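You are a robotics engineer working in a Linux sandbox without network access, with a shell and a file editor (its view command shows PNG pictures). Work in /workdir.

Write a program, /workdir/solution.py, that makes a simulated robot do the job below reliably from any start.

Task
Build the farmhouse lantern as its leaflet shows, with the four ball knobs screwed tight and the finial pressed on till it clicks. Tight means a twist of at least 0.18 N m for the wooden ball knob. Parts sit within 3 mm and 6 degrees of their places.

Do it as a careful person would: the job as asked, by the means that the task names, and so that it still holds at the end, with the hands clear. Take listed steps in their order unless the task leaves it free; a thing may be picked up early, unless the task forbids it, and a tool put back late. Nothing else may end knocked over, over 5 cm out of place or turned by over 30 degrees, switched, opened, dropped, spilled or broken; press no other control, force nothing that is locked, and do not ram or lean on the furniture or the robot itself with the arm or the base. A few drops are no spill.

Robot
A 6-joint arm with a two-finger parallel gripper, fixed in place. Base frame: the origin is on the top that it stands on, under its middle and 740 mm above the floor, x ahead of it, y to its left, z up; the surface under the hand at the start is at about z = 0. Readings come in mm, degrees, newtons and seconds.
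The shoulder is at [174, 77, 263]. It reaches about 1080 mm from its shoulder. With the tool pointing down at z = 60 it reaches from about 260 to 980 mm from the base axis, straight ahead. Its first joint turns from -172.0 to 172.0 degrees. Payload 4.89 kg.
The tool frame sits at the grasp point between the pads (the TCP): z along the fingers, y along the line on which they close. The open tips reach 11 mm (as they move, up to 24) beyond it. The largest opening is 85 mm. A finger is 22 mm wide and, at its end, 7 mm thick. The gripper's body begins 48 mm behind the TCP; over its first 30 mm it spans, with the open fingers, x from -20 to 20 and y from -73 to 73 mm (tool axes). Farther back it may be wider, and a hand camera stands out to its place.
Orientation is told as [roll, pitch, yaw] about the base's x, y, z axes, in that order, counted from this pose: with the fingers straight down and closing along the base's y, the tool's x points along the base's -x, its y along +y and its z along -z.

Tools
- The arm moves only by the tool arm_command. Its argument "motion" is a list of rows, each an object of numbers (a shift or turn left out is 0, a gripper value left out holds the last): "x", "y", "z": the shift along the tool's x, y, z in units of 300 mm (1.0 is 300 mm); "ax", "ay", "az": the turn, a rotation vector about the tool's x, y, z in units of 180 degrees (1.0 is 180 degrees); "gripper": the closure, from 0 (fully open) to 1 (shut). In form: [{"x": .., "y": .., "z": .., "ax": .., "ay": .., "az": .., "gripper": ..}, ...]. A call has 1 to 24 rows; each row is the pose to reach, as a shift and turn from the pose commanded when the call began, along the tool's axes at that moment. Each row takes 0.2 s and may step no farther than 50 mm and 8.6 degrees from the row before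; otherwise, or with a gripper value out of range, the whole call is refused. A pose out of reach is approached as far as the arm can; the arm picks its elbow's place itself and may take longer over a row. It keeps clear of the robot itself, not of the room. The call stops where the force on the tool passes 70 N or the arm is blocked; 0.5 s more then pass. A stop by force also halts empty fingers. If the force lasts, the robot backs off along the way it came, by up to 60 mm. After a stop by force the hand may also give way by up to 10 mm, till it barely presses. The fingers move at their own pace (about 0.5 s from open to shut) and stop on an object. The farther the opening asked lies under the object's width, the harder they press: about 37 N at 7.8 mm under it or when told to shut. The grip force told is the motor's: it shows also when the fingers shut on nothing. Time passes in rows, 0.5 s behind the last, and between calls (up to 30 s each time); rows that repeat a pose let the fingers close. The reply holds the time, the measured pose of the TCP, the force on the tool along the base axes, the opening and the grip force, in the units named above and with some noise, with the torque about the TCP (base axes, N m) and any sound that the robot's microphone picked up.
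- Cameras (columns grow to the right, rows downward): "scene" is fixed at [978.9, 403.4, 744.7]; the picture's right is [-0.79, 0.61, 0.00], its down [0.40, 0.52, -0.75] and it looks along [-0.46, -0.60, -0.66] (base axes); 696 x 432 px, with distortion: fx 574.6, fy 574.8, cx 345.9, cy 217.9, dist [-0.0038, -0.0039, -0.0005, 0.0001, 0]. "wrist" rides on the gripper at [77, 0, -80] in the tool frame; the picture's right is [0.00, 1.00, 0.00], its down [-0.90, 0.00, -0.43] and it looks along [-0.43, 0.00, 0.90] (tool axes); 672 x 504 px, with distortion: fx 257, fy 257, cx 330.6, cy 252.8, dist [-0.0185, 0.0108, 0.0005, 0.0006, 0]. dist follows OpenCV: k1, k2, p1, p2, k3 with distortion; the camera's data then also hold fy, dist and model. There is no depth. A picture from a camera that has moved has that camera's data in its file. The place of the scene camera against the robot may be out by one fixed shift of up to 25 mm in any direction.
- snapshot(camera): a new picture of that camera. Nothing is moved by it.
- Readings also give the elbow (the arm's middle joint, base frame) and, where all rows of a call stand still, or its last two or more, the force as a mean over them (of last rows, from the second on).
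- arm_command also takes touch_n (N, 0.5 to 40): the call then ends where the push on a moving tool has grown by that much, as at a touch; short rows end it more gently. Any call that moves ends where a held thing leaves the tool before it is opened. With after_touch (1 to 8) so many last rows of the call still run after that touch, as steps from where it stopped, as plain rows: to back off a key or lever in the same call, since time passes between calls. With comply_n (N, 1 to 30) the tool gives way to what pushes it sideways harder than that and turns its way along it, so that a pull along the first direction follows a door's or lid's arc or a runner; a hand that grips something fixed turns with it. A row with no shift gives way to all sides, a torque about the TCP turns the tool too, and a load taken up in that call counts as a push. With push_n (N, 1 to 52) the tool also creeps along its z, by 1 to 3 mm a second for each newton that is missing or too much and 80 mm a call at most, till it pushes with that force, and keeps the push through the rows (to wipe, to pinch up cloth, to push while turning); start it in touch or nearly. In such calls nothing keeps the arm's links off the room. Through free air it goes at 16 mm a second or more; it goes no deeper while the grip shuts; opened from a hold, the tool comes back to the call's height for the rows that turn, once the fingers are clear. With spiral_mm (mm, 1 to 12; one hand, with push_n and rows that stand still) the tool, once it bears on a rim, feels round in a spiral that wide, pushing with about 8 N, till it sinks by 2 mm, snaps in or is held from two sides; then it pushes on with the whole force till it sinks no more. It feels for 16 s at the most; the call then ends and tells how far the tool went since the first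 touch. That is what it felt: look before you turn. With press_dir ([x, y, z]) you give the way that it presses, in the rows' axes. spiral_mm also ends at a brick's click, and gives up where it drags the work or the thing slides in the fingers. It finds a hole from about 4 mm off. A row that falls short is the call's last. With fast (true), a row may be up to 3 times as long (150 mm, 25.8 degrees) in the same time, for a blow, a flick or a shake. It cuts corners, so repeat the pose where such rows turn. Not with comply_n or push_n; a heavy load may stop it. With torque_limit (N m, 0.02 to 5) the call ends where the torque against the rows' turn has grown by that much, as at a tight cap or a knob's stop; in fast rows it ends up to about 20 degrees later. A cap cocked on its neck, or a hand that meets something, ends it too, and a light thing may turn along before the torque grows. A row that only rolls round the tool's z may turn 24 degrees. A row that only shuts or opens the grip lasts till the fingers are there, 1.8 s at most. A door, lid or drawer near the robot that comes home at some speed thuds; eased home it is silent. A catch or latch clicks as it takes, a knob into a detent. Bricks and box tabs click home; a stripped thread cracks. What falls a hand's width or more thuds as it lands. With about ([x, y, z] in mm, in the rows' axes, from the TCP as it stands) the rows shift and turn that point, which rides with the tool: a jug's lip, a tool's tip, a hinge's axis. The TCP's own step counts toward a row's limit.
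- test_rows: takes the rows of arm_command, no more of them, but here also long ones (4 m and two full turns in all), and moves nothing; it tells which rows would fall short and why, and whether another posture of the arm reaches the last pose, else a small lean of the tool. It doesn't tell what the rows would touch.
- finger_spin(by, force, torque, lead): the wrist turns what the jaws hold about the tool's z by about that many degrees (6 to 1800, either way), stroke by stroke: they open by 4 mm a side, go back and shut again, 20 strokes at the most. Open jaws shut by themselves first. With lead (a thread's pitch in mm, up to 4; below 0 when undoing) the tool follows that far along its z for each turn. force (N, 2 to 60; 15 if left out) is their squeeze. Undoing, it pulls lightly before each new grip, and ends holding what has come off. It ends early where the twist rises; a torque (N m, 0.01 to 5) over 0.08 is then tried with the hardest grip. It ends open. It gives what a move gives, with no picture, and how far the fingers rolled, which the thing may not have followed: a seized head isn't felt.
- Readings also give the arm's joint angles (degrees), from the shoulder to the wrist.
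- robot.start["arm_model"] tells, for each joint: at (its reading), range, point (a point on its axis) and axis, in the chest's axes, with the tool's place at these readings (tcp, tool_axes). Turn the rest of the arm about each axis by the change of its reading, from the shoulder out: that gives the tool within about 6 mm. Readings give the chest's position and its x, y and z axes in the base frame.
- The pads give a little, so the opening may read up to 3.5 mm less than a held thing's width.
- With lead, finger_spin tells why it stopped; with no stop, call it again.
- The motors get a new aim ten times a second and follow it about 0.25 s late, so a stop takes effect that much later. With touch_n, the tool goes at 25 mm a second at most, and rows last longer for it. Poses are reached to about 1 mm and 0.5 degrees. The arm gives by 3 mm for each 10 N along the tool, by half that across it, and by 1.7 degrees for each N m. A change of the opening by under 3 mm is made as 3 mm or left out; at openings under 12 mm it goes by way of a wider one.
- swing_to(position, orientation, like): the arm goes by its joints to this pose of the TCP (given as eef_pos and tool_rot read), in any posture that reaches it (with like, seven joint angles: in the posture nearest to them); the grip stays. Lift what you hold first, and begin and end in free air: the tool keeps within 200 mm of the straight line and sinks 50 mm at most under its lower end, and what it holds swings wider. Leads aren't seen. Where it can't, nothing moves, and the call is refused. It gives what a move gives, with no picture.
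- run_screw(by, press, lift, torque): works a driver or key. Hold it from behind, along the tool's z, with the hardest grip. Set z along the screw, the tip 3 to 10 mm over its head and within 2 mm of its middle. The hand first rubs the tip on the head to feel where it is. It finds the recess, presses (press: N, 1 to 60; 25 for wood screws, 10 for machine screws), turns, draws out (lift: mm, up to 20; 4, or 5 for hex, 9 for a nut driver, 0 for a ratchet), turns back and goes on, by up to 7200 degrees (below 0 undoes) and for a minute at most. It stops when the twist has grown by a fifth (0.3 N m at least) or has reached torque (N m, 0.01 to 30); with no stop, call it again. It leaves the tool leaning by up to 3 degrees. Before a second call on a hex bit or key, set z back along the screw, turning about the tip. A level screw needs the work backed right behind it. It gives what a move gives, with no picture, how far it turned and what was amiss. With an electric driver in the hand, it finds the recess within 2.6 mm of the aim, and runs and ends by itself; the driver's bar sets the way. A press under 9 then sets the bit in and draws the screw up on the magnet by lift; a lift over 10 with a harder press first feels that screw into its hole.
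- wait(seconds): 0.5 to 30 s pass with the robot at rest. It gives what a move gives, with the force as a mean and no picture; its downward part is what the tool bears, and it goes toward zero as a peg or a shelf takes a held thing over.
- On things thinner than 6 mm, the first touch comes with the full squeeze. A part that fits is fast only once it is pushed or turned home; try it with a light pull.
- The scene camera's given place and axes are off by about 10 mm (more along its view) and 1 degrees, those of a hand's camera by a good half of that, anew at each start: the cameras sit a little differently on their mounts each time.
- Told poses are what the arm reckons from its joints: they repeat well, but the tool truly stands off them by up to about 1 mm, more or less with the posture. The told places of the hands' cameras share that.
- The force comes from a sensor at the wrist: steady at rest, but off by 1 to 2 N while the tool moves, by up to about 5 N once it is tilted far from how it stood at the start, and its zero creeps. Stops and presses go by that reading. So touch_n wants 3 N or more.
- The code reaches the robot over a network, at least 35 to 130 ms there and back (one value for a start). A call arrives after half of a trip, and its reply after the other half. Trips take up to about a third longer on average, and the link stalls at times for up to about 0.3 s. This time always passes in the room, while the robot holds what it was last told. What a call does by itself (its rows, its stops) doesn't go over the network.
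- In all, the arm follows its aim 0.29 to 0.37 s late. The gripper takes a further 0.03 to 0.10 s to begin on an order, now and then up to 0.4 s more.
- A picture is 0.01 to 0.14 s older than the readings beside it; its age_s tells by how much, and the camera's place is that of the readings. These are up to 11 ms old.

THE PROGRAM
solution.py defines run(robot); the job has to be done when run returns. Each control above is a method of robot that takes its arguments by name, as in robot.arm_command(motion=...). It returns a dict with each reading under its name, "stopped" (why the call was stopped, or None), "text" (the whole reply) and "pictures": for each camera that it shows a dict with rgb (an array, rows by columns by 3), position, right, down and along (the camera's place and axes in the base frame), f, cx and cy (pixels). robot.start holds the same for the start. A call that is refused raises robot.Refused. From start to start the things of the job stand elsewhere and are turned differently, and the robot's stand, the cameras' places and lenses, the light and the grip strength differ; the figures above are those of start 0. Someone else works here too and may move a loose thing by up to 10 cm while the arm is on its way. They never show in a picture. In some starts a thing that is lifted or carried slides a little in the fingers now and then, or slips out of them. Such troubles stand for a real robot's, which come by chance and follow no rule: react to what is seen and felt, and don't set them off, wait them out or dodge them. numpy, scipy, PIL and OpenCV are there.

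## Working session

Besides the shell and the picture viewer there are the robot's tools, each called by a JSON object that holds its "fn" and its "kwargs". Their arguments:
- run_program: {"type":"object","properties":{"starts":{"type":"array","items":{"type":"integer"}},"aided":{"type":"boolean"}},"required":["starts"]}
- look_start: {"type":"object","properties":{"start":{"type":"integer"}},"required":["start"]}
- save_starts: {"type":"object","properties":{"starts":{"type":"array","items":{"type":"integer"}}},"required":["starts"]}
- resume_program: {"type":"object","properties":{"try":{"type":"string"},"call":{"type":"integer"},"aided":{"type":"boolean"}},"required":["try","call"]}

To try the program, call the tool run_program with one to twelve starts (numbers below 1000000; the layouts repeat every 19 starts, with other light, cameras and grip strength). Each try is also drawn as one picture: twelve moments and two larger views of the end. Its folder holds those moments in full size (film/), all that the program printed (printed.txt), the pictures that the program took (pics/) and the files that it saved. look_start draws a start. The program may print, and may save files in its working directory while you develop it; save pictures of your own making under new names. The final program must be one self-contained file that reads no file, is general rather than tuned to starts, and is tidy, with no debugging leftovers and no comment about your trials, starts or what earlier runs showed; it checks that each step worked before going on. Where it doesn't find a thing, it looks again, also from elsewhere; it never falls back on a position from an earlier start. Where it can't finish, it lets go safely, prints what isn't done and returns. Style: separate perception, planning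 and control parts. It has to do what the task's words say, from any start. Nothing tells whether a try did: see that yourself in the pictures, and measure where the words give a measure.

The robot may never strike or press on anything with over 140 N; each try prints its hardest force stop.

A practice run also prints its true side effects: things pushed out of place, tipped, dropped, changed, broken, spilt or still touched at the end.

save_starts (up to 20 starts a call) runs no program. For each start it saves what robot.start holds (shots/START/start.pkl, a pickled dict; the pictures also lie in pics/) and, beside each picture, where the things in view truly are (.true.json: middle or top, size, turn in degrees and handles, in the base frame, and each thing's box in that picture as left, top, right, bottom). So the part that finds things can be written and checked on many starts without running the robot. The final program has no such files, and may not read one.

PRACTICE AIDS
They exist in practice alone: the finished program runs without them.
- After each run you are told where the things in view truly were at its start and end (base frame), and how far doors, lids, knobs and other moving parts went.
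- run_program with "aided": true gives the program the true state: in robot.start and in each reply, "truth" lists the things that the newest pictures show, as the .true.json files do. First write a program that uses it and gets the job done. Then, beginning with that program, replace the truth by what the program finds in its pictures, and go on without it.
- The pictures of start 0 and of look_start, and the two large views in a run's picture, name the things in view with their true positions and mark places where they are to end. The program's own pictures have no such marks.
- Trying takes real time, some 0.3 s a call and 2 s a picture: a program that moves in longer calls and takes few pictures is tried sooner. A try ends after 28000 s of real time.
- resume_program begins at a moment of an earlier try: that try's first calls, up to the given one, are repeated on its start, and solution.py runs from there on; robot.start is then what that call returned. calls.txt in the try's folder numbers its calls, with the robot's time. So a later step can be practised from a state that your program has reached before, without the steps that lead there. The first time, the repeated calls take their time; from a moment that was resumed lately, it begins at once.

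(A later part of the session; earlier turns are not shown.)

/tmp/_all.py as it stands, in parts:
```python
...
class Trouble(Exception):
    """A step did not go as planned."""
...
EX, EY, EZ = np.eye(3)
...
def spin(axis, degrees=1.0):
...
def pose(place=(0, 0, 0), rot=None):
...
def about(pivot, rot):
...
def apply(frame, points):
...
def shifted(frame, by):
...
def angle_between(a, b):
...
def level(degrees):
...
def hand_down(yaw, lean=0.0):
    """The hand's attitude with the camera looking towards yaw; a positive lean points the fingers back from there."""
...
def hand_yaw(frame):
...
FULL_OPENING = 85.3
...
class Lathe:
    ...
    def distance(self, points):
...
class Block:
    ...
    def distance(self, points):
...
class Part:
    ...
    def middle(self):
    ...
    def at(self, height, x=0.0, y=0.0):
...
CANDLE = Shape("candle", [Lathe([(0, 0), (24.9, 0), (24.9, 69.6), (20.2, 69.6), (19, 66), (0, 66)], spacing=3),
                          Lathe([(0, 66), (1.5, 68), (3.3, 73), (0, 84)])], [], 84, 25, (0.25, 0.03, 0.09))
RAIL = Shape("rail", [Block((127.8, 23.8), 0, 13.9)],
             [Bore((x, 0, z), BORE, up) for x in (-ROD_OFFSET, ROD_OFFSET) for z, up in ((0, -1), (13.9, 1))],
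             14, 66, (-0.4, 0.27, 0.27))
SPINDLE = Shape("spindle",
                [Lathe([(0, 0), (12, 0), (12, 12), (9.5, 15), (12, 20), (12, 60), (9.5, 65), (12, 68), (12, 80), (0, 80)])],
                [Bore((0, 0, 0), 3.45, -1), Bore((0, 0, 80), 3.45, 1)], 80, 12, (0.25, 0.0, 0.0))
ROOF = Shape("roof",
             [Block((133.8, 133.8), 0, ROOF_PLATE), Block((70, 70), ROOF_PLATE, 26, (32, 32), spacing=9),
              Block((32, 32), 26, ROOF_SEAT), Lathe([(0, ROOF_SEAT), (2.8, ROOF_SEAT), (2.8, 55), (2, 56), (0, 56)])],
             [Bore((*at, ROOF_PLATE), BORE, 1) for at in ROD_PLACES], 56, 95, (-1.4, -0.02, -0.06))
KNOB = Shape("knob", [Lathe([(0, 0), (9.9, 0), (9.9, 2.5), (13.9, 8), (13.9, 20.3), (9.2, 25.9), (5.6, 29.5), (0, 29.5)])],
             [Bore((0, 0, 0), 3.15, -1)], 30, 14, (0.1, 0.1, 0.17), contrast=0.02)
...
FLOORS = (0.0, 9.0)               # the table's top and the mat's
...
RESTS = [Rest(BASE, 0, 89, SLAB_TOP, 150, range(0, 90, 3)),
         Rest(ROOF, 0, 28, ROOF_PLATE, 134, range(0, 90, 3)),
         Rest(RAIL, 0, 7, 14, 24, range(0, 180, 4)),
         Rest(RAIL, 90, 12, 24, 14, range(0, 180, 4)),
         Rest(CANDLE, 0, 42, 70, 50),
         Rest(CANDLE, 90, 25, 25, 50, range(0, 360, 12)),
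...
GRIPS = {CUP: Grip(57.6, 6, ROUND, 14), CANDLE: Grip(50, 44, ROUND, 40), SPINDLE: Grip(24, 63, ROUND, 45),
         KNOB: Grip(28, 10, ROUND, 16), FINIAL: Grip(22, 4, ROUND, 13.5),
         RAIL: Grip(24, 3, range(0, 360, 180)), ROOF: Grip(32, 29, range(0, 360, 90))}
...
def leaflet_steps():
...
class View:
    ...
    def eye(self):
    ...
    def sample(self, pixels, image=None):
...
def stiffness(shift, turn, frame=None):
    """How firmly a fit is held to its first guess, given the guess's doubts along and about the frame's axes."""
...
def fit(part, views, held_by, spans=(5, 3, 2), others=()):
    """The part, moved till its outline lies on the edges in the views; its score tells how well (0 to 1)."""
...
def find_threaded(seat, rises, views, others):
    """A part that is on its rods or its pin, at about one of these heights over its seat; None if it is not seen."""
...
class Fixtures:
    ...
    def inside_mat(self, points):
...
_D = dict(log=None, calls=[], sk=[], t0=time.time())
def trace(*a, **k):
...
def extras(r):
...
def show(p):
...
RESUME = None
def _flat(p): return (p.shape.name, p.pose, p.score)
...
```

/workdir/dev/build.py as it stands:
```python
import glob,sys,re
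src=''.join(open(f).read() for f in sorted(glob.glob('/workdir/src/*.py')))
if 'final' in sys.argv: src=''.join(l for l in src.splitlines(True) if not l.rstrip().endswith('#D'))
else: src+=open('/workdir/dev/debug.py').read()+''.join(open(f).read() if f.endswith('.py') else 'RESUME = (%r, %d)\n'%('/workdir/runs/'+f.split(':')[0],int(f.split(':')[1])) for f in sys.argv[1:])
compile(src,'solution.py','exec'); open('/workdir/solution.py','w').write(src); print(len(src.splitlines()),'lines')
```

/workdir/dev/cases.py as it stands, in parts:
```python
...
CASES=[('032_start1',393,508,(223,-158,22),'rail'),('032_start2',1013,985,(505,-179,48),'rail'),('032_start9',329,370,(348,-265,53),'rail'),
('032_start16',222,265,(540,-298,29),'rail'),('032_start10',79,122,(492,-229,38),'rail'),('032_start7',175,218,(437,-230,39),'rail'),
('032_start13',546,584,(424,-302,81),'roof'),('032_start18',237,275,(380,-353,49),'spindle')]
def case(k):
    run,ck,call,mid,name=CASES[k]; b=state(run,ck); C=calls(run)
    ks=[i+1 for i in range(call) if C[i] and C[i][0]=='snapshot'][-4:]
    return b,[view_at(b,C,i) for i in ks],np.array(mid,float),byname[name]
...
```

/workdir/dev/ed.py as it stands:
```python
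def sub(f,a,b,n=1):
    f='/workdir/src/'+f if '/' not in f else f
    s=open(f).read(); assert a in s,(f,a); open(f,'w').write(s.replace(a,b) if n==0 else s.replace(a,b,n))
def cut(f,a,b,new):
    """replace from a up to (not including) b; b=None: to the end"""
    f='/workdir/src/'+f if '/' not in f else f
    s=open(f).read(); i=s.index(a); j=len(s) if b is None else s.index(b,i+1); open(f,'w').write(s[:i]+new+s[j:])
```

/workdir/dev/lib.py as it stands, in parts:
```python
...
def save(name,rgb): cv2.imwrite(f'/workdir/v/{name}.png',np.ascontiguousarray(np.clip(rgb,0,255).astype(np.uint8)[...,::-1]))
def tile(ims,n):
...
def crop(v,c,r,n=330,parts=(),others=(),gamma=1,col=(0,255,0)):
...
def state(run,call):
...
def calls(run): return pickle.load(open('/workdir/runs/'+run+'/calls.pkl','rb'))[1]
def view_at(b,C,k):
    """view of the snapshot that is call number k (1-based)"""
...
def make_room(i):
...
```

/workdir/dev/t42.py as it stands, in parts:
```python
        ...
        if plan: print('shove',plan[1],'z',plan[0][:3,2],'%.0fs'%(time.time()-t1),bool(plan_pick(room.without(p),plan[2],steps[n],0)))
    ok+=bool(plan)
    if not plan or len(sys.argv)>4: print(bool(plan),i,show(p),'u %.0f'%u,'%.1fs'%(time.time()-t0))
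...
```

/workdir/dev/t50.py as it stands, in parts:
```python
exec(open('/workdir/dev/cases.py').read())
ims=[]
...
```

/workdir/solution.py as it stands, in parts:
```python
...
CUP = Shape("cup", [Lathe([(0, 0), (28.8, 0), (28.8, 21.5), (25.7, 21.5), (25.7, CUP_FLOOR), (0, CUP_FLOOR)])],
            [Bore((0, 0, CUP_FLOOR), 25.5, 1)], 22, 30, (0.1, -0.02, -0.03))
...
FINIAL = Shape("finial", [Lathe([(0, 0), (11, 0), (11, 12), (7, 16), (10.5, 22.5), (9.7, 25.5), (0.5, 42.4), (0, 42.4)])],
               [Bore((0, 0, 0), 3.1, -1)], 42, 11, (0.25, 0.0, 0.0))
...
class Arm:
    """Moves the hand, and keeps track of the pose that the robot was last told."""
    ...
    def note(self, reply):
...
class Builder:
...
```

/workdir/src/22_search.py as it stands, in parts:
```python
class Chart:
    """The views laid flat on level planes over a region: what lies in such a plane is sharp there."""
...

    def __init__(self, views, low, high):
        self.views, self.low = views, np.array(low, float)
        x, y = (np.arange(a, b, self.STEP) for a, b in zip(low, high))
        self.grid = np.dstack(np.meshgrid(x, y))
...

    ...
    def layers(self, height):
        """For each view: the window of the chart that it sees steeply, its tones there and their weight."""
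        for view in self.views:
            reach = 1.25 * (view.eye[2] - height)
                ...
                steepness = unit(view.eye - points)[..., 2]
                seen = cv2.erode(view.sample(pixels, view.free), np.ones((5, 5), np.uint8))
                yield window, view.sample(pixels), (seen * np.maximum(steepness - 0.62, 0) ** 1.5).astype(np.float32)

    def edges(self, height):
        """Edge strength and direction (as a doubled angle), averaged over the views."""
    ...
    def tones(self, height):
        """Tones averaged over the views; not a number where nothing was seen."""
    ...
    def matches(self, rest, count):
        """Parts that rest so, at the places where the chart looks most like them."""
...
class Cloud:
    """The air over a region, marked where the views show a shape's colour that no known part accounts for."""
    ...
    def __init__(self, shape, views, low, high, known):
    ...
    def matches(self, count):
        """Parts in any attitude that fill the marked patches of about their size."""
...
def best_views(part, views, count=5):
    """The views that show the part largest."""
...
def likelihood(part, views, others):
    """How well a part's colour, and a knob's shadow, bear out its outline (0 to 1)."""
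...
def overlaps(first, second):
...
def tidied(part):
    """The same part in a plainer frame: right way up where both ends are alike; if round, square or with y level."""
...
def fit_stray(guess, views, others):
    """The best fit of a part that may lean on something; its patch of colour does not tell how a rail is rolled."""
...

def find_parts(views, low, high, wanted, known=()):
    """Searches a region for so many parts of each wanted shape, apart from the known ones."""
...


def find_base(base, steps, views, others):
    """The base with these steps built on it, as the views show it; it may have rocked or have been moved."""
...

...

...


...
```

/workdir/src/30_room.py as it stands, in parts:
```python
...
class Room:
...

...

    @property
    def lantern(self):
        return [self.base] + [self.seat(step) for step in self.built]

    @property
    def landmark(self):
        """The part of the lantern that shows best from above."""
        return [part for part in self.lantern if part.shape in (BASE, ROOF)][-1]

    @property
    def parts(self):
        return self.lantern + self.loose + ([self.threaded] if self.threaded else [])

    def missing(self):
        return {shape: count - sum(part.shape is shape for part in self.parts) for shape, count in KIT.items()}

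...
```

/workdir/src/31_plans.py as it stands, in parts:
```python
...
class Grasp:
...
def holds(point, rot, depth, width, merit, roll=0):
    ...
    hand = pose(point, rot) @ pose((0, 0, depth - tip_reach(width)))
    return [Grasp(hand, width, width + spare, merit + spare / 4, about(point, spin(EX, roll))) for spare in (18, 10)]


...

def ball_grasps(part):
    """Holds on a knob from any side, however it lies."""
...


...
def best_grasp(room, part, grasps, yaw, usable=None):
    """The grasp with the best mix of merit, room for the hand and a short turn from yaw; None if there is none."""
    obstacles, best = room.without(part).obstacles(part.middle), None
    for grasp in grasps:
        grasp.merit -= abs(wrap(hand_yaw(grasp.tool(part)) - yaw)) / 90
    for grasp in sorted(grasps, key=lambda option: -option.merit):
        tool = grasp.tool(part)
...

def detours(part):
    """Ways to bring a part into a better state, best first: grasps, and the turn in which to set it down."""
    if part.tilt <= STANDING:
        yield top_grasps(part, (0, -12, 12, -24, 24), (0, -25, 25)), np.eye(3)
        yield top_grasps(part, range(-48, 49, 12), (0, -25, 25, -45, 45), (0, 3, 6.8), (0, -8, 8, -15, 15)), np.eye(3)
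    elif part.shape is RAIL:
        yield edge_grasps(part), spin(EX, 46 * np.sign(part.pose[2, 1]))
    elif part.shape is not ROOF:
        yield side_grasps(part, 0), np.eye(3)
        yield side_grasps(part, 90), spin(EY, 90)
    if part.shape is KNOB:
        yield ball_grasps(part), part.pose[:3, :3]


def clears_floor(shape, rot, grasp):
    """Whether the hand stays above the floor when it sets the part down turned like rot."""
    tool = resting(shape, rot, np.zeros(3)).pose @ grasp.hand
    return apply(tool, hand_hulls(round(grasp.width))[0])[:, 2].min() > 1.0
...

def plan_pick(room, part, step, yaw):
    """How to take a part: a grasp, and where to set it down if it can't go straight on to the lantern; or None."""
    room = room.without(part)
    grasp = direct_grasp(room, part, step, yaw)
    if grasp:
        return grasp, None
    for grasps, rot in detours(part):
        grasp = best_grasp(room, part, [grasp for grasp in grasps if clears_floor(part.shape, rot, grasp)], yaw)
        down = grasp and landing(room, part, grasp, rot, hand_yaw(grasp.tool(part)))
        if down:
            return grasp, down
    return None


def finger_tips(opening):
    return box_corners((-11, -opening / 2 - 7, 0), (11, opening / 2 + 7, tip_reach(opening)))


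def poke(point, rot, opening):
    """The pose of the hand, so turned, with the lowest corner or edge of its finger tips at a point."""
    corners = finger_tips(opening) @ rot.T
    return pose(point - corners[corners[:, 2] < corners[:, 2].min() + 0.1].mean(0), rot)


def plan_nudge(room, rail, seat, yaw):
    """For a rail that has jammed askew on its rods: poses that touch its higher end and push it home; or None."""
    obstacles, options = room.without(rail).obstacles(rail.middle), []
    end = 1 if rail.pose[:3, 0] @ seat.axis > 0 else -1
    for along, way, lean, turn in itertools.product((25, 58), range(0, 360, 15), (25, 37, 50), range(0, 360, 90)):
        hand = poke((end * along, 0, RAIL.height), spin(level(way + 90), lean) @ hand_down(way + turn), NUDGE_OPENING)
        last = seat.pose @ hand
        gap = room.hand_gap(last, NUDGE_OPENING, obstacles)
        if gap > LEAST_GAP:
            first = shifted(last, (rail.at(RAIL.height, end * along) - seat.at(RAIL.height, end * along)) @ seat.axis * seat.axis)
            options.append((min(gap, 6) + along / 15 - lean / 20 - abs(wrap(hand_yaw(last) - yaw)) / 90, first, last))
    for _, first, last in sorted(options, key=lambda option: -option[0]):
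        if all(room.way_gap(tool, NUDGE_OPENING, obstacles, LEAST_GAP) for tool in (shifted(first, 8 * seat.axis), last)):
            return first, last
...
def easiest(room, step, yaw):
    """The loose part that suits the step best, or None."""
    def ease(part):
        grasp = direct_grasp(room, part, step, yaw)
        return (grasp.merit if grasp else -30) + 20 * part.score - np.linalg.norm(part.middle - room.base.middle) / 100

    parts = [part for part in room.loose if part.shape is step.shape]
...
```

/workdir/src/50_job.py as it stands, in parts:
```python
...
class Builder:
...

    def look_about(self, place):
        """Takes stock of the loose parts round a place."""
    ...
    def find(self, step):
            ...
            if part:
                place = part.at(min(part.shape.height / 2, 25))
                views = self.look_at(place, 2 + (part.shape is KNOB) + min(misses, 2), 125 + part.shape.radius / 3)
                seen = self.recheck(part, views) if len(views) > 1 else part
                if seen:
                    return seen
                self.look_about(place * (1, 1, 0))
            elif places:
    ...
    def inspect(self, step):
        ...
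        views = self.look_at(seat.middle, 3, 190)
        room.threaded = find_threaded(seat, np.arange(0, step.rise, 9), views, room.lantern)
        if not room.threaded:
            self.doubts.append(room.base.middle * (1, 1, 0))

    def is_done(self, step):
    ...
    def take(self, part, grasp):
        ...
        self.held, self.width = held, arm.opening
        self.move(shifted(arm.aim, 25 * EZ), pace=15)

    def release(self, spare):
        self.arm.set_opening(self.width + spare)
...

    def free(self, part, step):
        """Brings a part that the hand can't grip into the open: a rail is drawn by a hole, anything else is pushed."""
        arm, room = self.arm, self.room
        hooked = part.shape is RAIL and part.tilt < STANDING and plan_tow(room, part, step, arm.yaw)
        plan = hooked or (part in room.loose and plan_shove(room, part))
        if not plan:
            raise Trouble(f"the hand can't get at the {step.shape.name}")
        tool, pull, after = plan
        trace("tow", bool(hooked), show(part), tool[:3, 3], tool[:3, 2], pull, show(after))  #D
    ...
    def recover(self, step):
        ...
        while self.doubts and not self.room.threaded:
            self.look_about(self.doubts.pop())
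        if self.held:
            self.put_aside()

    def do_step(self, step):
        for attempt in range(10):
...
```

View /workdir/v/a.png

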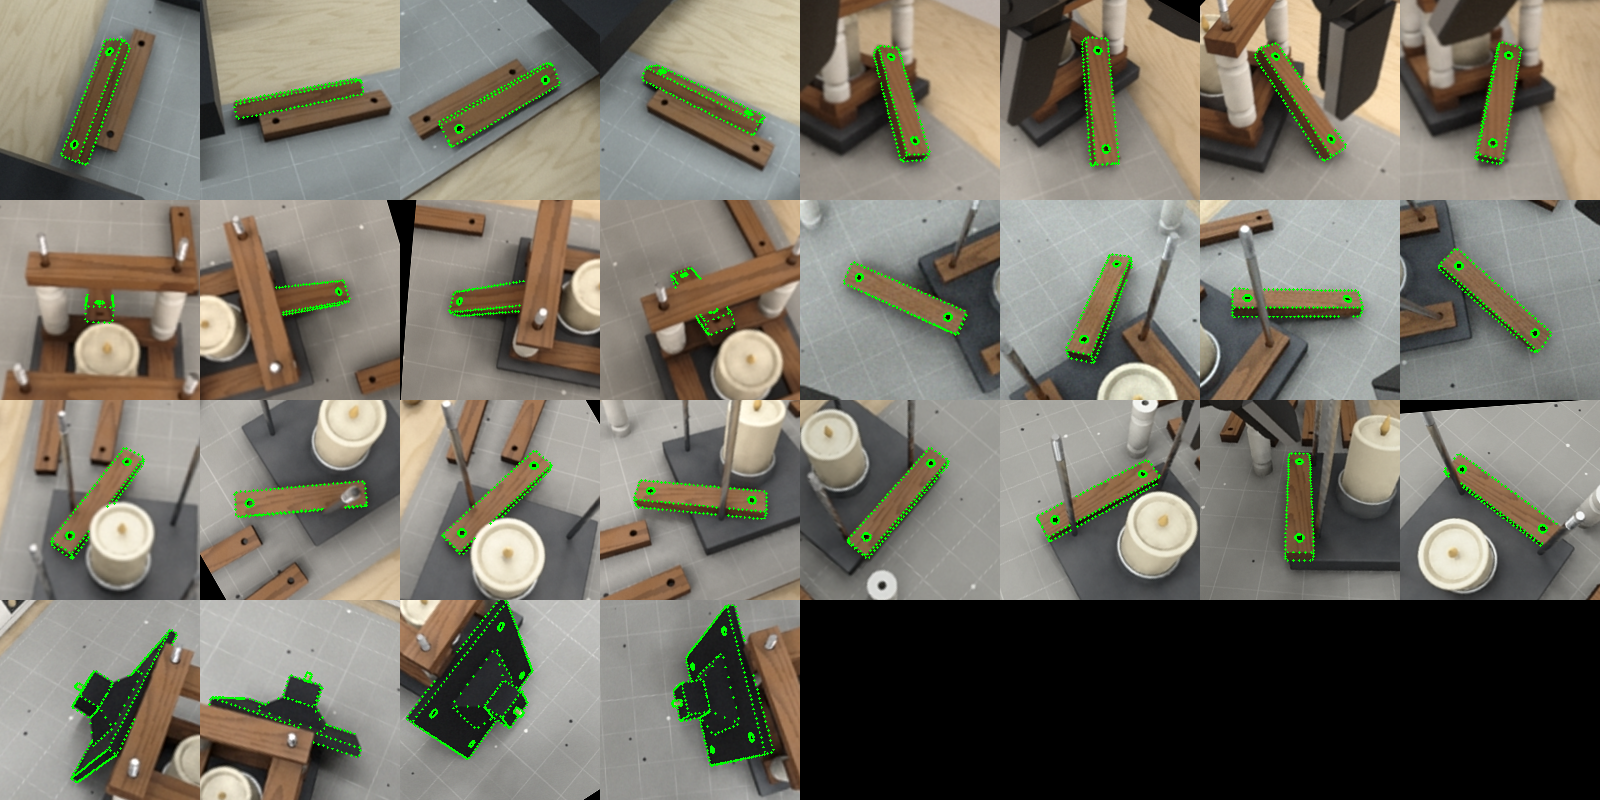

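```bash
cd /workdir; grep -v -E "\] rows|\] left|sight|pregrasp|gripped|placed" runs/032_start18/log.txt | sed -n '/===== 6/,$p' | cut -c1-230 | head -60; tail -3 runs/032_start18/printed.txt
```

```text
[175] ===== 6 spindle [50. 50. 50.] clock 277.4
[181] examine spindle [ 293.9 -419.6   49.4] tilt 0.0 hd -0.0 sc 0.80 -> spindle [ 294.3 -419.8   49.2] tilt 0.0 hd -0.0 sc 0.75 2
[181] plan spindle [ 294.3 -419.8   49.2] tilt 0.0 hd -0.0 sc 0.75 merit 14 lean 0 None
[191] DROP at 75.39 [ 425.  -297.8  295. ] ['heard: thud']
[192] TROUBLE the spindle slipped out of the fingers
[204] lantern base [ 428.9 -254.7   97.8] tilt 0.2 hd -0.0 sc 0.82 -> base [ 428.9 -254.4   97.7] tilt 0.2 hd -0.1 sc 0.77 4
[213] look about [ 428.94 -254.4     0.  ] []
[213] look about [ 425.2 -297.6    0. ] []
[219] examine spindle [ 679.9 -396.3   49.4] tilt 0.0 hd -0.0 sc 0.79 -> spindle [ 680.3 -396.7   49.1] tilt 0.0 hd -0.0 sc 0.71 2
[219] plan spindle [ 680.3 -396.7   49.1] tilt 0.0 hd -0.0 sc 0.71 merit 14 lean 0 None
[237] ===== 7 spindle [-50.  50.  50.] clock 355.5
[243] examine spindle [ 236.1 -460.6   49.4] tilt 0.0 hd -0.0 sc 0.76 -> spindle [ 236.1 -460.9   49. ] tilt 0.0 hd -0.0 sc 0.73 2
[243] plan spindle [ 236.1 -460.9   49. ] tilt 0.0 hd -0.0 sc 0.73 merit 14 lean 0 None
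[253] DROP at 66.97 [ 372.1 -237.7  295.6] ['heard: thud']
[254] TROUBLE the spindle slipped out of the fingers
[266] lantern base [ 428.9 -254.6   97.5] tilt 0.1 hd 0.1 sc 0.77 -> base [ 428.9 -254.5   97.9] tilt 0.2 hd -0.1 sc 0.77 4
[275] look about [ 428.86 -254.46    0.  ] []
[275] look about [ 372.2 -237.9    0. ] []
[281] examine spindle [ 618.9 -443.2   49.3] tilt 0.0 hd 0.0 sc 0.71 -> spindle [ 619.3 -443.2   49.3] tilt 0.0 hd 0.0 sc 0.73 2
[281] plan spindle [ 619.3 -443.2   49.3] tilt 0.0 hd 0.0 sc 0.73 merit 14 lean 0 None
[299] ===== 8 spindle [-50. -50.  50.] clock 437.2
[311] look about [ 619.29 -443.2     0.  ] ['spindle [ 558.4 -513.3   11.8] tilt 87.8 hd 178.7 sc 0.41', 'spindle [ 483.  -513.    11.6] tilt 89.8 hd -0.2 sc 0.31']
[342] Traceback (most recent call last):
  File "solution.py", line 2240, in _fnd
    try: return _find(self, step)
                ~~~~~^^^^^^^^^^^^
  File "solution.py", line 1798, in find
    raise Trouble(f"no {step.shape.name} was found")
<run_path>.Trouble: no spindle was found

During handling of the above exception, another exception occurred:

Traceback (most recent call last):
  File "solution.py", line 2205, in run
    try: _run(_Rec(robot))
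         ~~~~^^^^^^^^^^^^^
  File "solution.py", line 2146, in run
    builder.build()
    ~~~~~~~~~~~~~^^
  File "solution.py", line 2129, in build
    self.do_step(step)
    ~~~~~~~~~~~~^^^^^^
  File "solution.py", line 2110, in do_step
    self.advance(step)
    ~~~~~~~~~~~~^^^^^^
  File "solution.py", line 2086, in advance
    self.fetch(step)
    ~~~~~~~~~~^^^^^^
  File "solution.py", line 1952, in fetch
    part = self.room.threaded or self.find(step)
                                 ~~~~~~~~~^^^^^^
  File "solution.py", line 2244, in _fnd
    raise RuntimeError('lost %s at %d' % (step.shape.name, len(self.room.built)))
RuntimeError: lost spindle at 8

[342] END real 528.95 cpu 92.26
    raise RuntimeError('lost %s at %d' % (step.shape.name, len(self.room.built)))
RuntimeError: lost spindle at 8
```

```bash
cd /workdir; export OMP_NUM_THREADS=1 OPENBLAS_NUM_THREADS=1; cat > /tmp/e1.py <<'E'
exec(open('/workdir/dev/ed.py').read())
sub('22_search.py','''    def __init__(self, views, low, high):
        self.views, self.low = views, np.array(low, float)
''','''    def __init__(self, views, low, high, known=()):
        self.views, self.low = views, np.array(low, float)
        self.depths = [view.depths(known) for view in views]
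''')
sub('22_search.py','''        """For each view: the window of the chart that it sees steeply, its tones there and their weight."""
        for view in self.views:''','''        """For each view: the window that it sees steeply past the known parts, its tones there and their weight."""
        for view, depths in zip(self.views, self.depths):''')
sub('22_search.py','''                seen = cv2.erode(view.sample(pixels, view.free), np.ones((5, 5), np.uint8))
''','''                seen = cv2.erode(view.sample(pixels, view.free), np.ones((5, 5), np.uint8))
                seen &= np.linalg.norm(points - view.eye, axis=2) < view.sample(pixels, depths)
''')
cut('22_search.py','def find_parts(','def find_base(','''def resting_candidates(views, low, high, wanted, known):
    chart = Chart(views, low, high, known)
    for rest in RESTS:
        for guess in chart.matches(rest, wanted[rest.shape] + 3) if wanted.get(rest.shape) else ():
            if not any(overlaps(guess, other) for other in known):
                near = best_views(guess, views)
                part = fit(guess, near, stiffness(5.0, (5.0, 5.0, 8.0)), (6, 4, 2, 2), known)
                part.score *= likelihood(part, near, known)
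                yield part


def stray_candidates(views, low, high, wanted, known):
    """Rails and the roof can come to rest on or against other parts; their colours give them away."""
    for shape in filter(wanted.get, (RAIL, ROOF)):
        for guess in Cloud(shape, views, low, high, known).matches(wanted[shape] + 1):
            part = fit_stray(guess, views, known)
            if all(other.distance(part.middle[None])[0] > 2 for other in known):
                yield part


def find_parts(views, low, high, wanted, known=()):
    """Searches a region for so many parts of each wanted shape, apart from the known ones."""
    candidates = list(resting_candidates(views, low, high, wanted, known))
    if known:
        candidates += stray_candidates(views, low, high, wanted, known)
    found = []
    for part in sorted(candidates, key=lambda candidate: -candidate.score):
        if (part.score > 0.3 and sum(other.shape is part.shape for other in found) < wanted[part.shape]
                and not any(overlaps(part, other) for other in found)):
            found.append(part)
    return [tidied(part) for part in found]


''')
E
python /tmp/e1.py; cat > dev/t51.py <<'E'
exec(open('/workdir/dev/cases.py').read())
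run='032_start18'; C=calls(run); ims=[]
for ck,call,place in ((175,213,(425,-297)),(237,275,(372,-237))):
    b=state(run,ck); room=b.room; ks=[i+1 for i in range(call) if C[i] and C[i][0]=='snapshot'][-4:]; V=[view_at(b,C,i) for i in ks]
    room.loose=[p for p in room.loose if p.shape is not SPINDLE]; place=np.array(place)
    print([show(p) for p in resting_candidates(V,place-180,place+180,{SPINDLE:2},room.parts)])
    ch=Chart(V,place-180,place+180,room.parts)
    for h in (20.,90.): ims+=[np.nan_to_num(ch.tones(h))[...,:1].repeat(3,2)*120+160,abs(ch.edges(h))[...,None].repeat(3,2)*400]
    ims+=[crop(v,(*place,30),180,240) for v in V]
save('a',tile(ims,8))
E
python dev/t51.py
```

```text
['spindle [ 379.9 -352.9   48.9] tilt 0.4 hd 0.0 sc 0.64', 'spindle [ 599.5 -143.9   12. ] tilt 84.9 hd -2.9 sc 0.29', 'spindle [ 348.3 -369.2   12.5] tilt 90.2 hd 27.8 sc 0.32', 'spindle [ 365.6 -361.1   21.9] tilt 89.6 hd 31.8 sc 0.24', 'spindle [ 457.4 -141.4    7.1] tilt 90.6 hd 0.2 sc 0.12', 'spindle [ 596.9 -197.2   31.6] tilt 84.9 hd -3.0 sc 0.23']
['spindle [ 380.2 -352.8   49.3] tilt 0.5 hd 0.0 sc 0.68', 'spindle [ 312.2 -284.7   20.9] tilt 90.6 hd -13.2 sc 0.85', 'spindle [ 295.9 -280.9   21.4] tilt 93.0 hd -13.4 sc 0.41', 'spindle [ 536.4 -141.9    8.3] tilt 88.0 hd -0.6 sc 0.15', 'spindle [ 521.2 -141.8    7.6] tilt 88.0 hd -0.4 sc 0.20', 'spindle [ 375.9 -141.6    6.9] tilt 90.7 hd 0.2 sc 0.12']
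```

View /workdir/v/a.png

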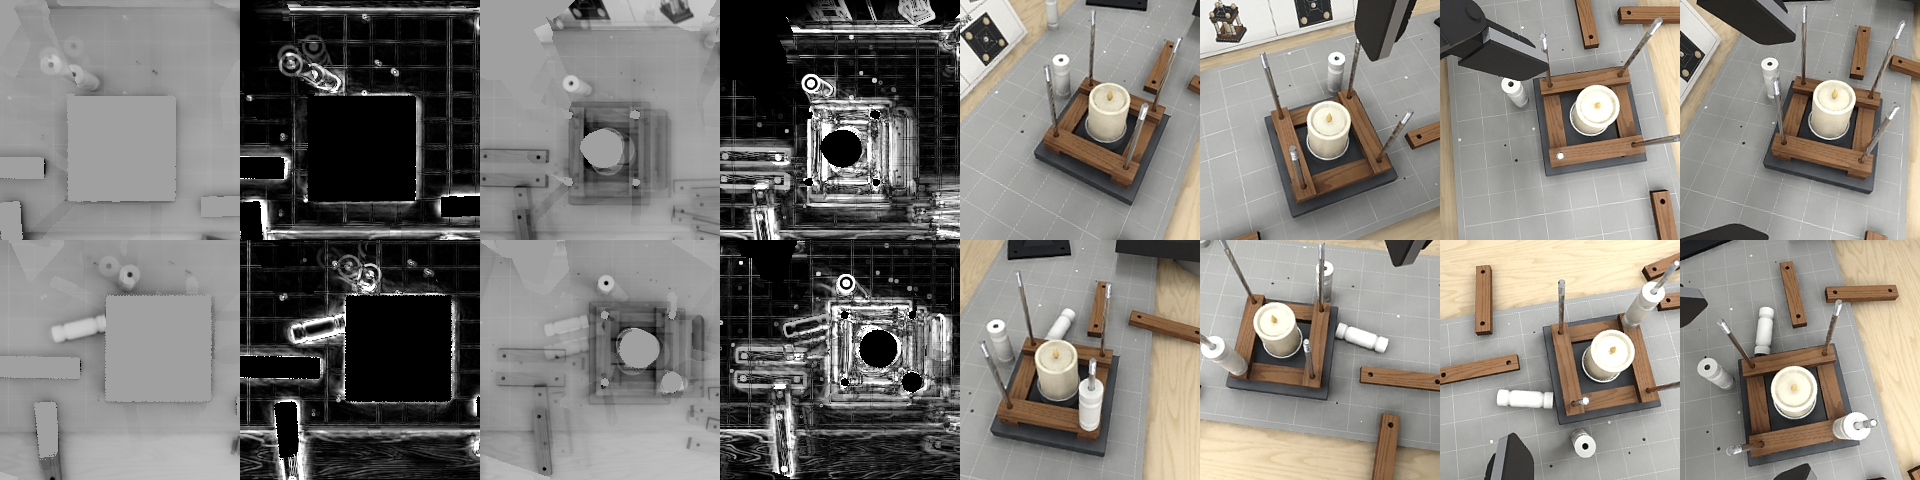

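```bash
cd /workdir; export OMP_NUM_THREADS=1 OPENBLAS_NUM_THREADS=1; cat > /tmp/e1.py <<'E'
exec(open('/workdir/dev/ed.py').read())
sub('30_room.py','''    def missing(self):''','''    @property
    def surroundings(self):
        """Places on the table at the lantern's four sides."""
        return [self.base.at(0, *115 * level(way)[:2]) * (1, 1, 0) for way in range(0, 360, 90)]

    def is_propped(self, part):
        """Whether a loose part lies against the lantern or on top of another part."""
        return any(other.distance(part.surface).min() < 4 and (other not in self.loose or other.middle[2] < part.middle[2] - 3)
                   for other in self.near(part.middle, part.shape.radius + part.shape.height) if other is not part)

    def missing(self):''')
sub('31_plans.py','''def ball_grasps(part):''','''def end_grasps(part):
    """Holds on a round part that lies close to something: near its ends too, and with the hand rolled round it."""
    grip = GRIPS[part.shape]
    return [grasp for along in (0.2, 0.5, 0.8) for roll in (0, -15, 15, -30, 30) for lean in (0, -25, 25, -50, 50)
            for turn in (0, 180) for depth in (1.3, 4)
            for grasp in holds(along * part.shape.height * EZ, spin(EZ, roll) @ spin(EY, lean - 90) @ hand_down(turn), depth,
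                               grip.width, depth - abs(roll) / 5 - abs(lean) / 8 - 10 * abs(along - 0.5))]


def ball_grasps(part):''')
sub('31_plans.py','''    obstacles, best = room.without(part).obstacles(part.middle), None
    for grasp in grasps:
''','''    obstacles, best = room.without(part).obstacles(part.middle), None
    grasps = [grasp for grasp in grasps if angle_between(grasp.tool(part)[:3, 2], -EZ) < 66]
    for grasp in grasps:
''')
cut('31_plans.py','def detours(part):','def clears_floor','''def detours(part):
    """Ways to bring a part into a better state, best first: grasps, and the turn in which to set it down."""
    if part.shape is RAIL and abs(part.pose[2, 1]) > 0.7:
        yield edge_grasps(part), spin(EX, 46 * np.sign(part.pose[2, 1]))
    elif part.tilt <= STANDING or part.shape in (RAIL, ROOF):
        yield top_grasps(part, (0, -12, 12, -24, 24), (0, -25, 25)), np.eye(3)
        yield top_grasps(part, range(-48, 49, 12), (0, -25, 25, -45, 45), (0, 3, 6.8), (0, -8, 8, -15, 15)), np.eye(3)
    else:
        yield side_grasps(part, 0), np.eye(3)
        yield side_grasps(part, 90), spin(EY, 90)
        if part.shape in (SPINDLE, CANDLE):
            yield end_grasps(part), spin(EY, 90)
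    if part.shape is KNOB:
        yield ball_grasps(part), part.pose[:3, :3]


''')
cut('31_plans.py','def plan_pick(','def finger_tips','''def plan_pick(room, part, step, yaw):
    """How to take a part: a grasp, and where to set it down if it can't go straight on to the lantern; or None."""
    room = room.without(part)
    grasp = step and direct_grasp(room, part, step, yaw)
    if grasp:
        return grasp, None
    for grasps, rot in detours(part):
        grasp = best_grasp(room, part, [grasp for grasp in grasps if clears_floor(part.shape, rot, grasp)], yaw)
        down = grasp and landing(room, part, grasp, rot, hand_yaw(grasp.tool(part)))
        if down:
            return grasp, down
    return None


def way_out(room, part, tool):
    """The level shift after which a gripped part rises most freely past the things round it."""
    obstacles = room.obstacles(part.middle, 250)
    things = obstacles[(obstacles[:, 2] > FLOORS[1]) & (part.distance(obstacles, 0) < 200)]

    def gap(*shifts):
        return min(part.distance(things - shift, 12).min(initial=12) for shift in shifts)

    def merit(shift):
        return gap(*(shift + up * EZ for up in range(25, 190, 15))) - np.linalg.norm(shift) / 15

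    best = np.zeros(3)
    least, best_merit = min(gap(4 * EZ), 3) - 1, merit(best)
    for ahead in map(level, range(0, 360, 30)) if best_merit < 3 else ():
        for shift in (far * ahead for far in range(8, 90, 8)):
            if gap(shift + 4 * EZ) < least or room.hand_gap(shifted(tool, shift + 4 * EZ), GRIPS[part.shape].width, obstacles) < 1:
                break
            if merit(shift) > best_merit:
                best, best_merit = shift, merit(shift)
    return best


''')
sub('31_plans.py','''    """The loose part that suits the step best, or None."""
    def ease(part):
        grasp = direct_grasp(room, part, step, yaw)
        return (grasp.merit if grasp else -30) + 20 * part.score - np.linalg.norm(part.middle - room.base.middle) / 100
''','''    """The loose part that suits the step best, or None; one that would get in the way later comes first."""
    def ease(part):
        grasp, far = direct_grasp(room, part, step, yaw), np.linalg.norm(part.middle - room.base.middle)
        return room.is_propped(part), (grasp.merit if grasp else -30) + 20 * part.score - far / 100
''')
sub('50_job.py','''        room.threaded = find_threaded(seat, np.arange(0, step.rise, 9), views, room.lantern)
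        if not room.threaded:
            self.doubts.append(room.base.middle * (1, 1, 0))
''','''        room.threaded = find_threaded(seat, np.arange(0, step.rise, 9), views, room.lantern)
''')
sub('50_job.py','''        self.move(shifted(arm.aim, 25 * EZ), pace=15)

    def release''','''        aside = shifted(arm.aim, way_out(self.room, part, arm.aim))
        if (aside != arm.aim).any(): trace("way out", (aside - arm.aim)[:3, 3])  #D
        self.move(shifted(arm.aim, 4 * EZ), shifted(aside, 4 * EZ), shifted(aside, 25 * EZ), pace=15)

    def release''')
sub('50_job.py','''            self.look_about(self.doubts.pop())
        if self.held:''','''            self.look_about(self.doubts.pop())
        for place in sorted(self.room.surroundings, key=lambda place: np.linalg.norm(place - self.last_place)):
            if self.room.missing()[step.shape] > bool(self.held):
                self.look_about(place)
        if self.held:''')
E
python /tmp/e1.py; cat > dev/t52.py <<'E'
exec(open('/workdir/dev/cases.py').read())
steps=leaflet_steps()
def report(room,p,n):
    t=time.time(); plan=plan_pick(room,p,steps[n],0); t1=time.time()-t
    s='  %s propped %s %.1fs '%(show(p),room.is_propped(p),t1)
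    if plan:
        tool=plan[0].tool(p); t=time.time()
        s+='z %s at %s down %s out %s %.1fs'%(tool[:3,2],apply(inv(p.pose),tool[:3,3]),plan[1] and show(plan[1]),way_out(room.without(p),p,tool),time.time()-t)
    else:
        s+='NO PICK tow %s shove %s'%(p.shape is RAIL and bool(plan_tow(room,p,steps[n],0)),bool(plan_shove(room,p)))
    print(s)
for k in range(len(CASES)-1):
    b,V,mid,shape=case(k); room=b.room; print(CASES[k][:2])
    p=tidied(min(stray_candidates(V,mid[:2]-180,mid[:2]+180,{shape:1},room.parts),key=lambda p:np.linalg.norm(p.middle-mid)))
    room.loose=[o for o in room.loose if o.distance(p.surface).min()>-3 and not(shape is ROOF and o.shape is ROOF)]+[p]
    report(room,p,next(i for i in range(len(room.built),20) if steps[i].shape is shape))
for run,ck,c,h in (('032_start16',373,(463.3,-482.5,12),None),('032_start3',287,(360.8,-274.6,21),-42.9)):
    room=state(run,ck).room; print(run,[show(o) for o in room.near(np.array(c),100) if o in room.loose])
    p=min(room.loose,key=lambda o:np.linalg.norm(o.middle-c)); report(room,p,len(room.built))
E
python dev/t52.py
```

```text
('032_start1', 393)
  rail [ 222.9 -154.6   21.9] tilt 39.3 hd 88.6 sc 0.57 propped False 3.4s z [-0.59 -0.32 -0.74] at [10.29 -5.13 31.76] down rail [ 251.5 -396.    16. ] tilt 0.0 hd -30.0 sc 0.00 out [0. 0. 0.] 0.0s
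('032_start2', 1013)
  rail [ 504.3 -179.2   47.8] tilt 31.5 hd -17.0 sc 0.58 propped True 0.2s z [-0.5  -0.16 -0.85] at [25.   0.  27.5] down rail [ 652.  -297.5   16. ] tilt 0.0 hd 0.0 sc 0.00 out [34.64 20.    0.  ] 0.3s
('032_start9', 329)
  rail [ 345.1 -265.5   55.4] tilt 42.9 hd 179.2 sc 0.44 propped False 0.2s z [ 0.51 -0.02 -0.86] at [-3.64  0.   29.26] down rail [ 629. -246.   16.] tilt 0.0 hd 180.0 sc 0.00 out [-40.   0.   0.] 0.3s
('032_start16', 222)
  rail [ 535.6 -298.5   29.5] tilt 15.4 hd 127.8 sc 0.86 propped True 0.4s z [-0.27  0.01 -0.96] at [-18.    0.   27.5] down None out [0. 0. 0.] 0.0s
('032_start10', 79)
  rail [ 491.2 -229.    38.7] tilt 0.4 hd -27.1 sc 0.76 propped True 3.7s z [-0.36  0.18 -0.91] at [52.12  0.   29.86] down rail [ 450.5 -421.    16. ] tilt 0.0 hd 180.0 sc 0.00 out [ 48.5 -28.    0. ] 0.1s
('032_start7', 175)
  rail [ 436.  -230.8   38.7] tilt 1.9 hd -175.1 sc 0.83 propped True 3.1s z [-0.02  0.23 -0.97] at [ 0.    6.34 29.82] down rail [ 577.5 -246.5   16. ] tilt 0.0 hd 120.0 sc 0.00 out [0. 0. 0.] 0.0s
('032_start13', 546)
  roof [ 423.4 -302.4   80.9] tilt 71.6 hd -83.8 sc 0.71 propped True 0.2s z [-0.08  0.73 -0.67] at [ 0.   -6.84 55.24] down roof [ 299.5 -370.5   37. ] tilt 0.0 hd 180.0 sc 0.00 out [ -0. -16.   0.] 0.6s
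032_start16 ['spindle [ 463.3 -482.5   11.6] tilt 89.8 hd -0.5 sc 0.69']
  spindle [ 463.3 -482.5   11.6] tilt 89.8 hd -0.5 sc 0.69 propped False 1.6s NO PICK tow False shove False
032_start3 ['rail [ 243.9 -341.3   16.1] tilt 0.2 hd -1.0 sc 0.89', 'rail [ 417.9 -316.1   15.8] tilt 0.6 hd 11.2 sc 0.88', 'rail [ 262.6 -195.    15.6] tilt 0.8 hd 36.5 sc 0.89', 'spindle [ 358.3 -262.1    9.1] tilt 85.3 hd 141.2 sc 0.50']
  spindle [ 358.3 -262.1    9.1] tilt 85.3 hd 141.2 sc 0.50 propped False 3.0s NO PICK tow False shove False
```

```bash
cd /workdir; export OMP_NUM_THREADS=1 OPENBLAS_NUM_THREADS=1; cat > /tmp/t.py <<'E'
exec(open('/workdir/dev/cases.py').read())
for i in range(19):
    room=make_room(i); P=room.fixtures.points; L=P[P[:,2]>60]
    lo=L[L[:,2]<66]; hi=L[L[:,2]>300]
    sl=(hi[:,1].mean()-lo[:,1].mean())/(hi[:,2].mean()-lo[:,2].mean()); foot=lo.mean(0); foot[1]-=sl*foot[2]; foot[2]=0
    print(i,'leaflet x %.0f..%.0f foot y %.0f lean %.0f mat edge gap %.0f'%(lo[:,0].min(),lo[:,0].max(),foot[1],np.degrees(np.arctan(sl)),-room.fixtures.inside_mat(foot)))
b=state('032_start16',373); C=calls('032_start16')
ks=[i+1 for i in range(len(C)) if C[i] and C[i][0]=='snapshot'][-3:]
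save('a',tile([crop(view_at(b,C,i),(463,-482,12),90,330) for i in ks],3))
E
python /tmp/t.py
```

```text
0 leaflet x 207..632 foot y -476 lean -30 mat edge gap 18
1 leaflet x 217..647 foot y -489 lean -30 mat edge gap 18
2 leaflet x 163..598 foot y -488 lean -30 mat edge gap 15
3 leaflet x 219..649 foot y -493 lean -30 mat edge gap 22
4 leaflet x 245..675 foot y -491 lean -30 mat edge gap 29
5 leaflet x 184..619 foot y -490 lean -30 mat edge gap 19
6 leaflet x 359..789 foot y -493 lean -30 mat edge gap 23
7 leaflet x 217..647 foot y -491 lean -30 mat edge gap 20
8 leaflet x 247..671 foot y -492 lean -30 mat edge gap 21
9 leaflet x 205..635 foot y -499 lean -30 mat edge gap 28
10 leaflet x 231..661 foot y -499 lean -30 mat edge gap 28
11 leaflet x 161..596 foot y -500 lean -30 mat edge gap 32
12 leaflet x 194..624 foot y -492 lean -30 mat edge gap 20
13 leaflet x 217..642 foot y -490 lean -30 mat edge gap 20
14 leaflet x 164..594 foot y -493 lean -30 mat edge gap 20
15 leaflet x 205..635 foot y -503 lean -30 mat edge gap 26
16 leaflet x 214..644 foot y -490 lean -30 mat edge gap 19
17 leaflet x 250..680 foot y -494 lean -30 mat edge gap 24
18 leaflet x 263..693 foot y -499 lean -30 mat edge gap 28
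```

View /workdir/v/a.png

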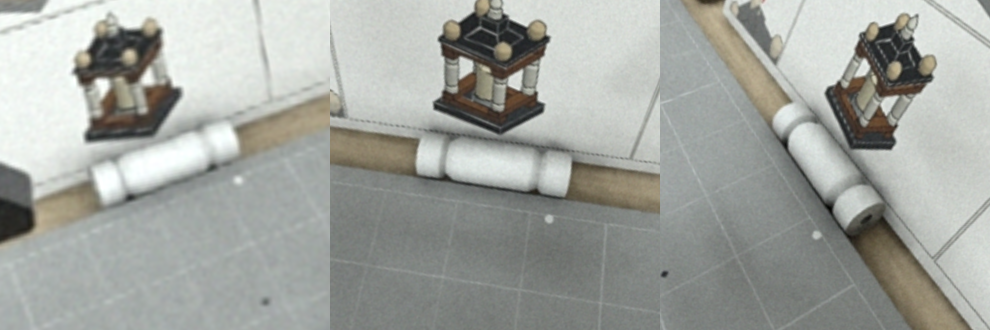

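```bash
cd /workdir; export OMP_NUM_THREADS=1 OPENBLAS_NUM_THREADS=1; cat > /tmp/e1.py <<'E'
exec(open('/workdir/dev/ed.py').read())
cut('31_plans.py','def end_grasps(part):','def ball_grasps','''def end_grasps():
    """Holds on the two ends of a lying spindle."""
    return [grasp for turn in (90, 270) for lean in range(-45, 46, 15) for shift in (0, -4, 4) for depth in (1.3, 5)
            for grasp in holds((0, shift, SPINDLE.height / 2), spin(EY, -90) @ hand_down(turn, lean), depth, SPINDLE.height,
                               depth / 2 - abs(lean) / 8 - abs(shift) / 2)]


''')
sub('31_plans.py','''        if part.shape in (SPINDLE, CANDLE):
            yield end_grasps(part), spin(EY, 90)
    if part.shape is KNOB:''','''    if part.shape is SPINDLE:
        yield end_grasps(), spin(EY, 90)
    if part.shape is KNOB:''')
sub('31_plans.py','''    return [Grasp(hand, width, width + spare, merit + spare / 4, about(point, spin(EX, roll))) for spare in (18, 10)]''',
'''    return [Grasp(hand, width, min(width + spare, FULL_OPENING), merit + spare / 4, about(point, spin(EX, roll)))
            for spare in (18, 10)]''')
sub('30_room.py','''        return any(other.distance(part.surface).min() < 4 and (other not in self.loose or other.middle[2] < part.middle[2] - 3)
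''','''        return any(other.distance(part.surface).min() < 9 and (other not in self.loose or other.middle[2] < part.middle[2] - 3)
''')
sub('50_job.py','''    def free(self, part, step):
        """Brings a part that the hand can't grip into the open: a rail is drawn by a hole, anything else is pushed."""
''','''    def clear_round(self, part):
        """Moves a loose part away that stands close to this one."""
        others = [other for other in self.room.loose if other is not part and other.distance(part.surface, 70).min() < 70]
        for other in sorted(others, key=lambda other: other.distance(part.surface, 70).min()):
            other = self.examined(other)
            plan = other and self.pick(other, None)
            if plan:
                return self.set_down(plan[1])
        raise Trouble(f"the hand can't get at the {part.shape.name}")

    def free(self, part, step):
        """Brings a part that the hand can't grip into the open: a rail is drawn by a hole, anything else is pushed."""
''')
sub('50_job.py','''        if not plan:
            raise Trouble(f"the hand can't get at the {step.shape.name}")
        tool, pull, after = plan''','''        if not plan:
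            return self.clear_round(part)
        tool, pull, after = plan''')
sub('50_job.py','''    def look_about(self, place):''','''    def examined(self, part, more_views=0):
        """A loose part as it is seen from close by, or None if it is not there."""
        views = self.look_at(part.at(min(part.shape.height / 2, 25)), 2 + (part.shape is KNOB) + more_views,
                             125 + part.shape.radius / 3)
        return self.recheck(part, views) if len(views) > 1 else part

    def look_about(self, place):''')
sub('50_job.py','''                place = part.at(min(part.shape.height / 2, 25))
                views = self.look_at(place, 2 + (part.shape is KNOB) + min(misses, 2), 125 + part.shape.radius / 3)
                seen = self.recheck(part, views) if len(views) > 1 else part
                if seen:
                    return seen
                self.look_about(place * (1, 1, 0))''','''                seen = self.examined(part, min(misses + self.room.is_propped(part), 2))
                if seen:
                    return seen
                self.look_about(part.middle * (1, 1, 0))''')
E
python /tmp/e1.py; sed -i "s/p=min(room.loose,key=lambda o:np.linalg.norm(o.middle-c)); report/p=min(room.loose,key=lambda o:np.linalg.norm(o.middle-c))\n    if h: p.pose=tidied(lying(SPINDLE,c,h)).pose\n    report/" dev/t52.py; python dev/t52.py | tail -4; python dev/t42.py spindle 1 30 & python dev/t42.py candle 1 20; wait
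```

```text
032_start16 ['spindle [ 463.3 -482.5   11.6] tilt 89.8 hd -0.5 sc 0.69']
  spindle [ 463.3 -482.5   11.6] tilt 89.8 hd -0.5 sc 0.69 propped False 2.4s z [ 0. -0. -1.] at [-11.3   4.   40. ] down spindle [ 451.5 -421.    21. ] tilt 90.0 hd 30.0 sc 0.00 out [0. 0. 0.] 0.0s
032_start3 ['rail [ 243.9 -341.3   16.1] tilt 0.2 hd -1.0 sc 0.89', 'rail [ 417.9 -316.1   15.8] tilt 0.6 hd 11.2 sc 0.88', 'rail [ 262.6 -195.    15.6] tilt 0.8 hd 36.5 sc 0.89', 'spindle [ 358.3 -262.1    9.1] tilt 85.3 hd 141.2 sc 0.50']
  spindle [ 360.8 -274.6   21. ] tilt 90.0 hd -42.9 sc 0.50 propped True 2.8s NO PICK tow False shove False
False 16 spindle [ 407.1 -345.1   21. ] tilt 90.0 hd -0.1 sc 0.70 u -22 50.6s
spindle 29 of 30
False 8 candle [ 352.9 -211.1   33.9] tilt 90.0 hd -74.5 sc 0.70 u 63 2.2s
False 2 candle [ 441.4 -307.    33.9] tilt 90.0 hd 19.9 sc 0.70 u -13 25.4s
False 3 candle [430.2 -81.3  24.9] tilt 90.0 hd -3.3 sc 0.70 u 31 22.9s
shove [-90.   0.   0.] z [-0.18 -0.68 -0.71] 14s True
False 8 candle [ 353.3 -206.5   33.9] tilt 90.0 hd -74.5 sc 0.70 u 58 2.4s
shove [-38.3   32.14   0.  ] z [-0.58 -0.41 -0.71] 18s True
shove [-38.57  45.96   0.  ] z [-0.45  0.54 -0.71] 9s True
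False 18 candle [ 483.9 -359.8   33.9] tilt 90.0 hd 173.6 sc 0.70 u 55 30.4s
False 10 candle [ 463.7 -150.4   33.9] tilt 90.0 hd 0.0 sc 0.70 u -36 20.9s
False 16 candle [ 530.3 -209.4   33.9] tilt 90.0 hd 89.9 sc 0.70 u 46 2.0s
False 16 candle [ 407.1 -358.    33.9] tilt 90.0 hd -0.1 sc 0.70 u -22 8.5s
shove [35.   60.62  0.  ] z [-0.5   0.5  -0.71] 14s True
candle 12 of 20
```

```bash
cd /workdir; export OMP_NUM_THREADS=1 OPENBLAS_NUM_THREADS=1; cat > /tmp/e1.py <<'E'
exec(open('/workdir/dev/ed.py').read())
cut('31_plans.py','def end_grasps():','def ball_grasps','''def end_grasps(part):
    """Holds on the two ends of a lying spindle or candle; the tips stay short of the candle's flame."""
    length, depths = (69.6, (-7,)) if part.shape is CANDLE else (SPINDLE.height, (1.3, 5))
    return [grasp for turn in (90, 270) for lean in range(-45, 46, 15) for shift in (0, -4, 4) for depth in depths
            for grasp in holds((0, shift, length / 2), spin(EY, -90) @ hand_down(turn, lean), depth, length,
                               depth / 2 - abs(lean) / 8 - abs(shift) / 2)]


''')
sub('31_plans.py','''    if part.shape is SPINDLE:
        yield end_grasps(), spin(EY, 90)''','''    if part.shape in (SPINDLE, CANDLE):
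        yield end_grasps(part), spin(EY, 90)''')
sub('/workdir/dev/t42.py','''    ok+=bool(plan)''','''    if not plan:
        r=room
        for o in sorted(room.loose,key=lambda o:o.distance(p.surface,70).min())[1:4]:
            if o.distance(p.surface,70).min()<70 and not plan:
                r=r.without(o); plan=plan_pick(r,p,steps[n],0) or plan_shove(r,p); print('  cleared',o.shape.name,bool(plan))
    ok+=bool(plan)''')
E
python /tmp/e1.py; python dev/t42.py candle 2 20 > /tmp/o2 & python dev/t42.py candle 1 20; wait; cat /tmp/o2
```

```text
  cleared spindle True
candle 20 of 20
  cleared rail False
False 15 candle [321.  -34.8  24.9] tilt 90.0 hd -66.9 sc 0.70 u -57 9.1s
  cleared spindle True
candle 19 of 20
```

```bash
cd /workdir; export OMP_NUM_THREADS=1 OPENBLAS_NUM_THREADS=1; cat > dev/p_drop.py <<'E'

# ---- stress test: lets the part go near the lantern ----
_S = dict(armed=None, done=set())
_rng = np.random.default_rng(int(time.time() * 1000) % 1000000)
_insert, _send = Builder.insert, Arm.send
_P = {CUP: 0, CANDLE: .9, RAIL: .3, SPINDLE: .5, ROOF: .9, KNOB: .15, FINIAL: .6}
def _ins(self, step):
    n = len(self.room.built)
    if n not in _S['done'] and _rng.random() < _P[step.shape] and not RESUME:
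        _S['armed'] = (self.room.base.middle, _rng.uniform(85, 190), self.width)
    _S['done'].add(n)
    try: return _insert(self, step)
    finally: _S['armed'] = None
def _snd(self, poses, opening=None, **options):
    if _S['armed'] and not options:
        mid, far, width = _S['armed']
        d = [np.linalg.norm(p[:2, 3] - mid[:2]) for p in poses]
        k = next((i for i in range(len(poses)) if d[i] < far), len(poses) - 1 if len(poses) < 22 else None)
        if k is not None:
            _S['armed'] = None
            poses = (list(poses) + [poses[-1]] * 3)[:k + 2]
            rows = self.rows(poses); rows[k]['gripper'] = float(np.clip((FULL_OPENING - width - 10) / 86, 0, 1))
            self.note(self.call('arm_command', motion=rows)); self.aim = poses[-1]
            trace('DROP at', d[k], self.tool[:3, 3], extras(self.reply))
            _send(self, [self.aim] * 2, 0)
            return 'the held thing left the tool'
    return _send(self, poses, opening, **options)
Builder.insert, Arm.send = _ins, _snd
_fetch = Builder.fetch
def _fch(self, step):
    if not self.room.threaded: pickle.dump((len(self.room.built), _flat(self.room.base), [_flat(p) for p in self.room.loose], self.arm.aim, self.last_place, self.arm.camera.mount, self.room.shunned), open('ck%03d.pkl' % len(_D['calls']), 'wb'))
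    return _fetch(self, step)
Builder.fetch = _fch
_print = print
def print(*a, **k):
    if 'file' in k or not str(a[0]).startswith('Trouble'): _print(*a, **k)
E
python dev/build.py dev/p_drop.py; python - <<'E'
import pickle
s=open('/workdir/solution.py').read(); exec(compile(s,'s','exec'))
E
```

```text
2382 lines
```

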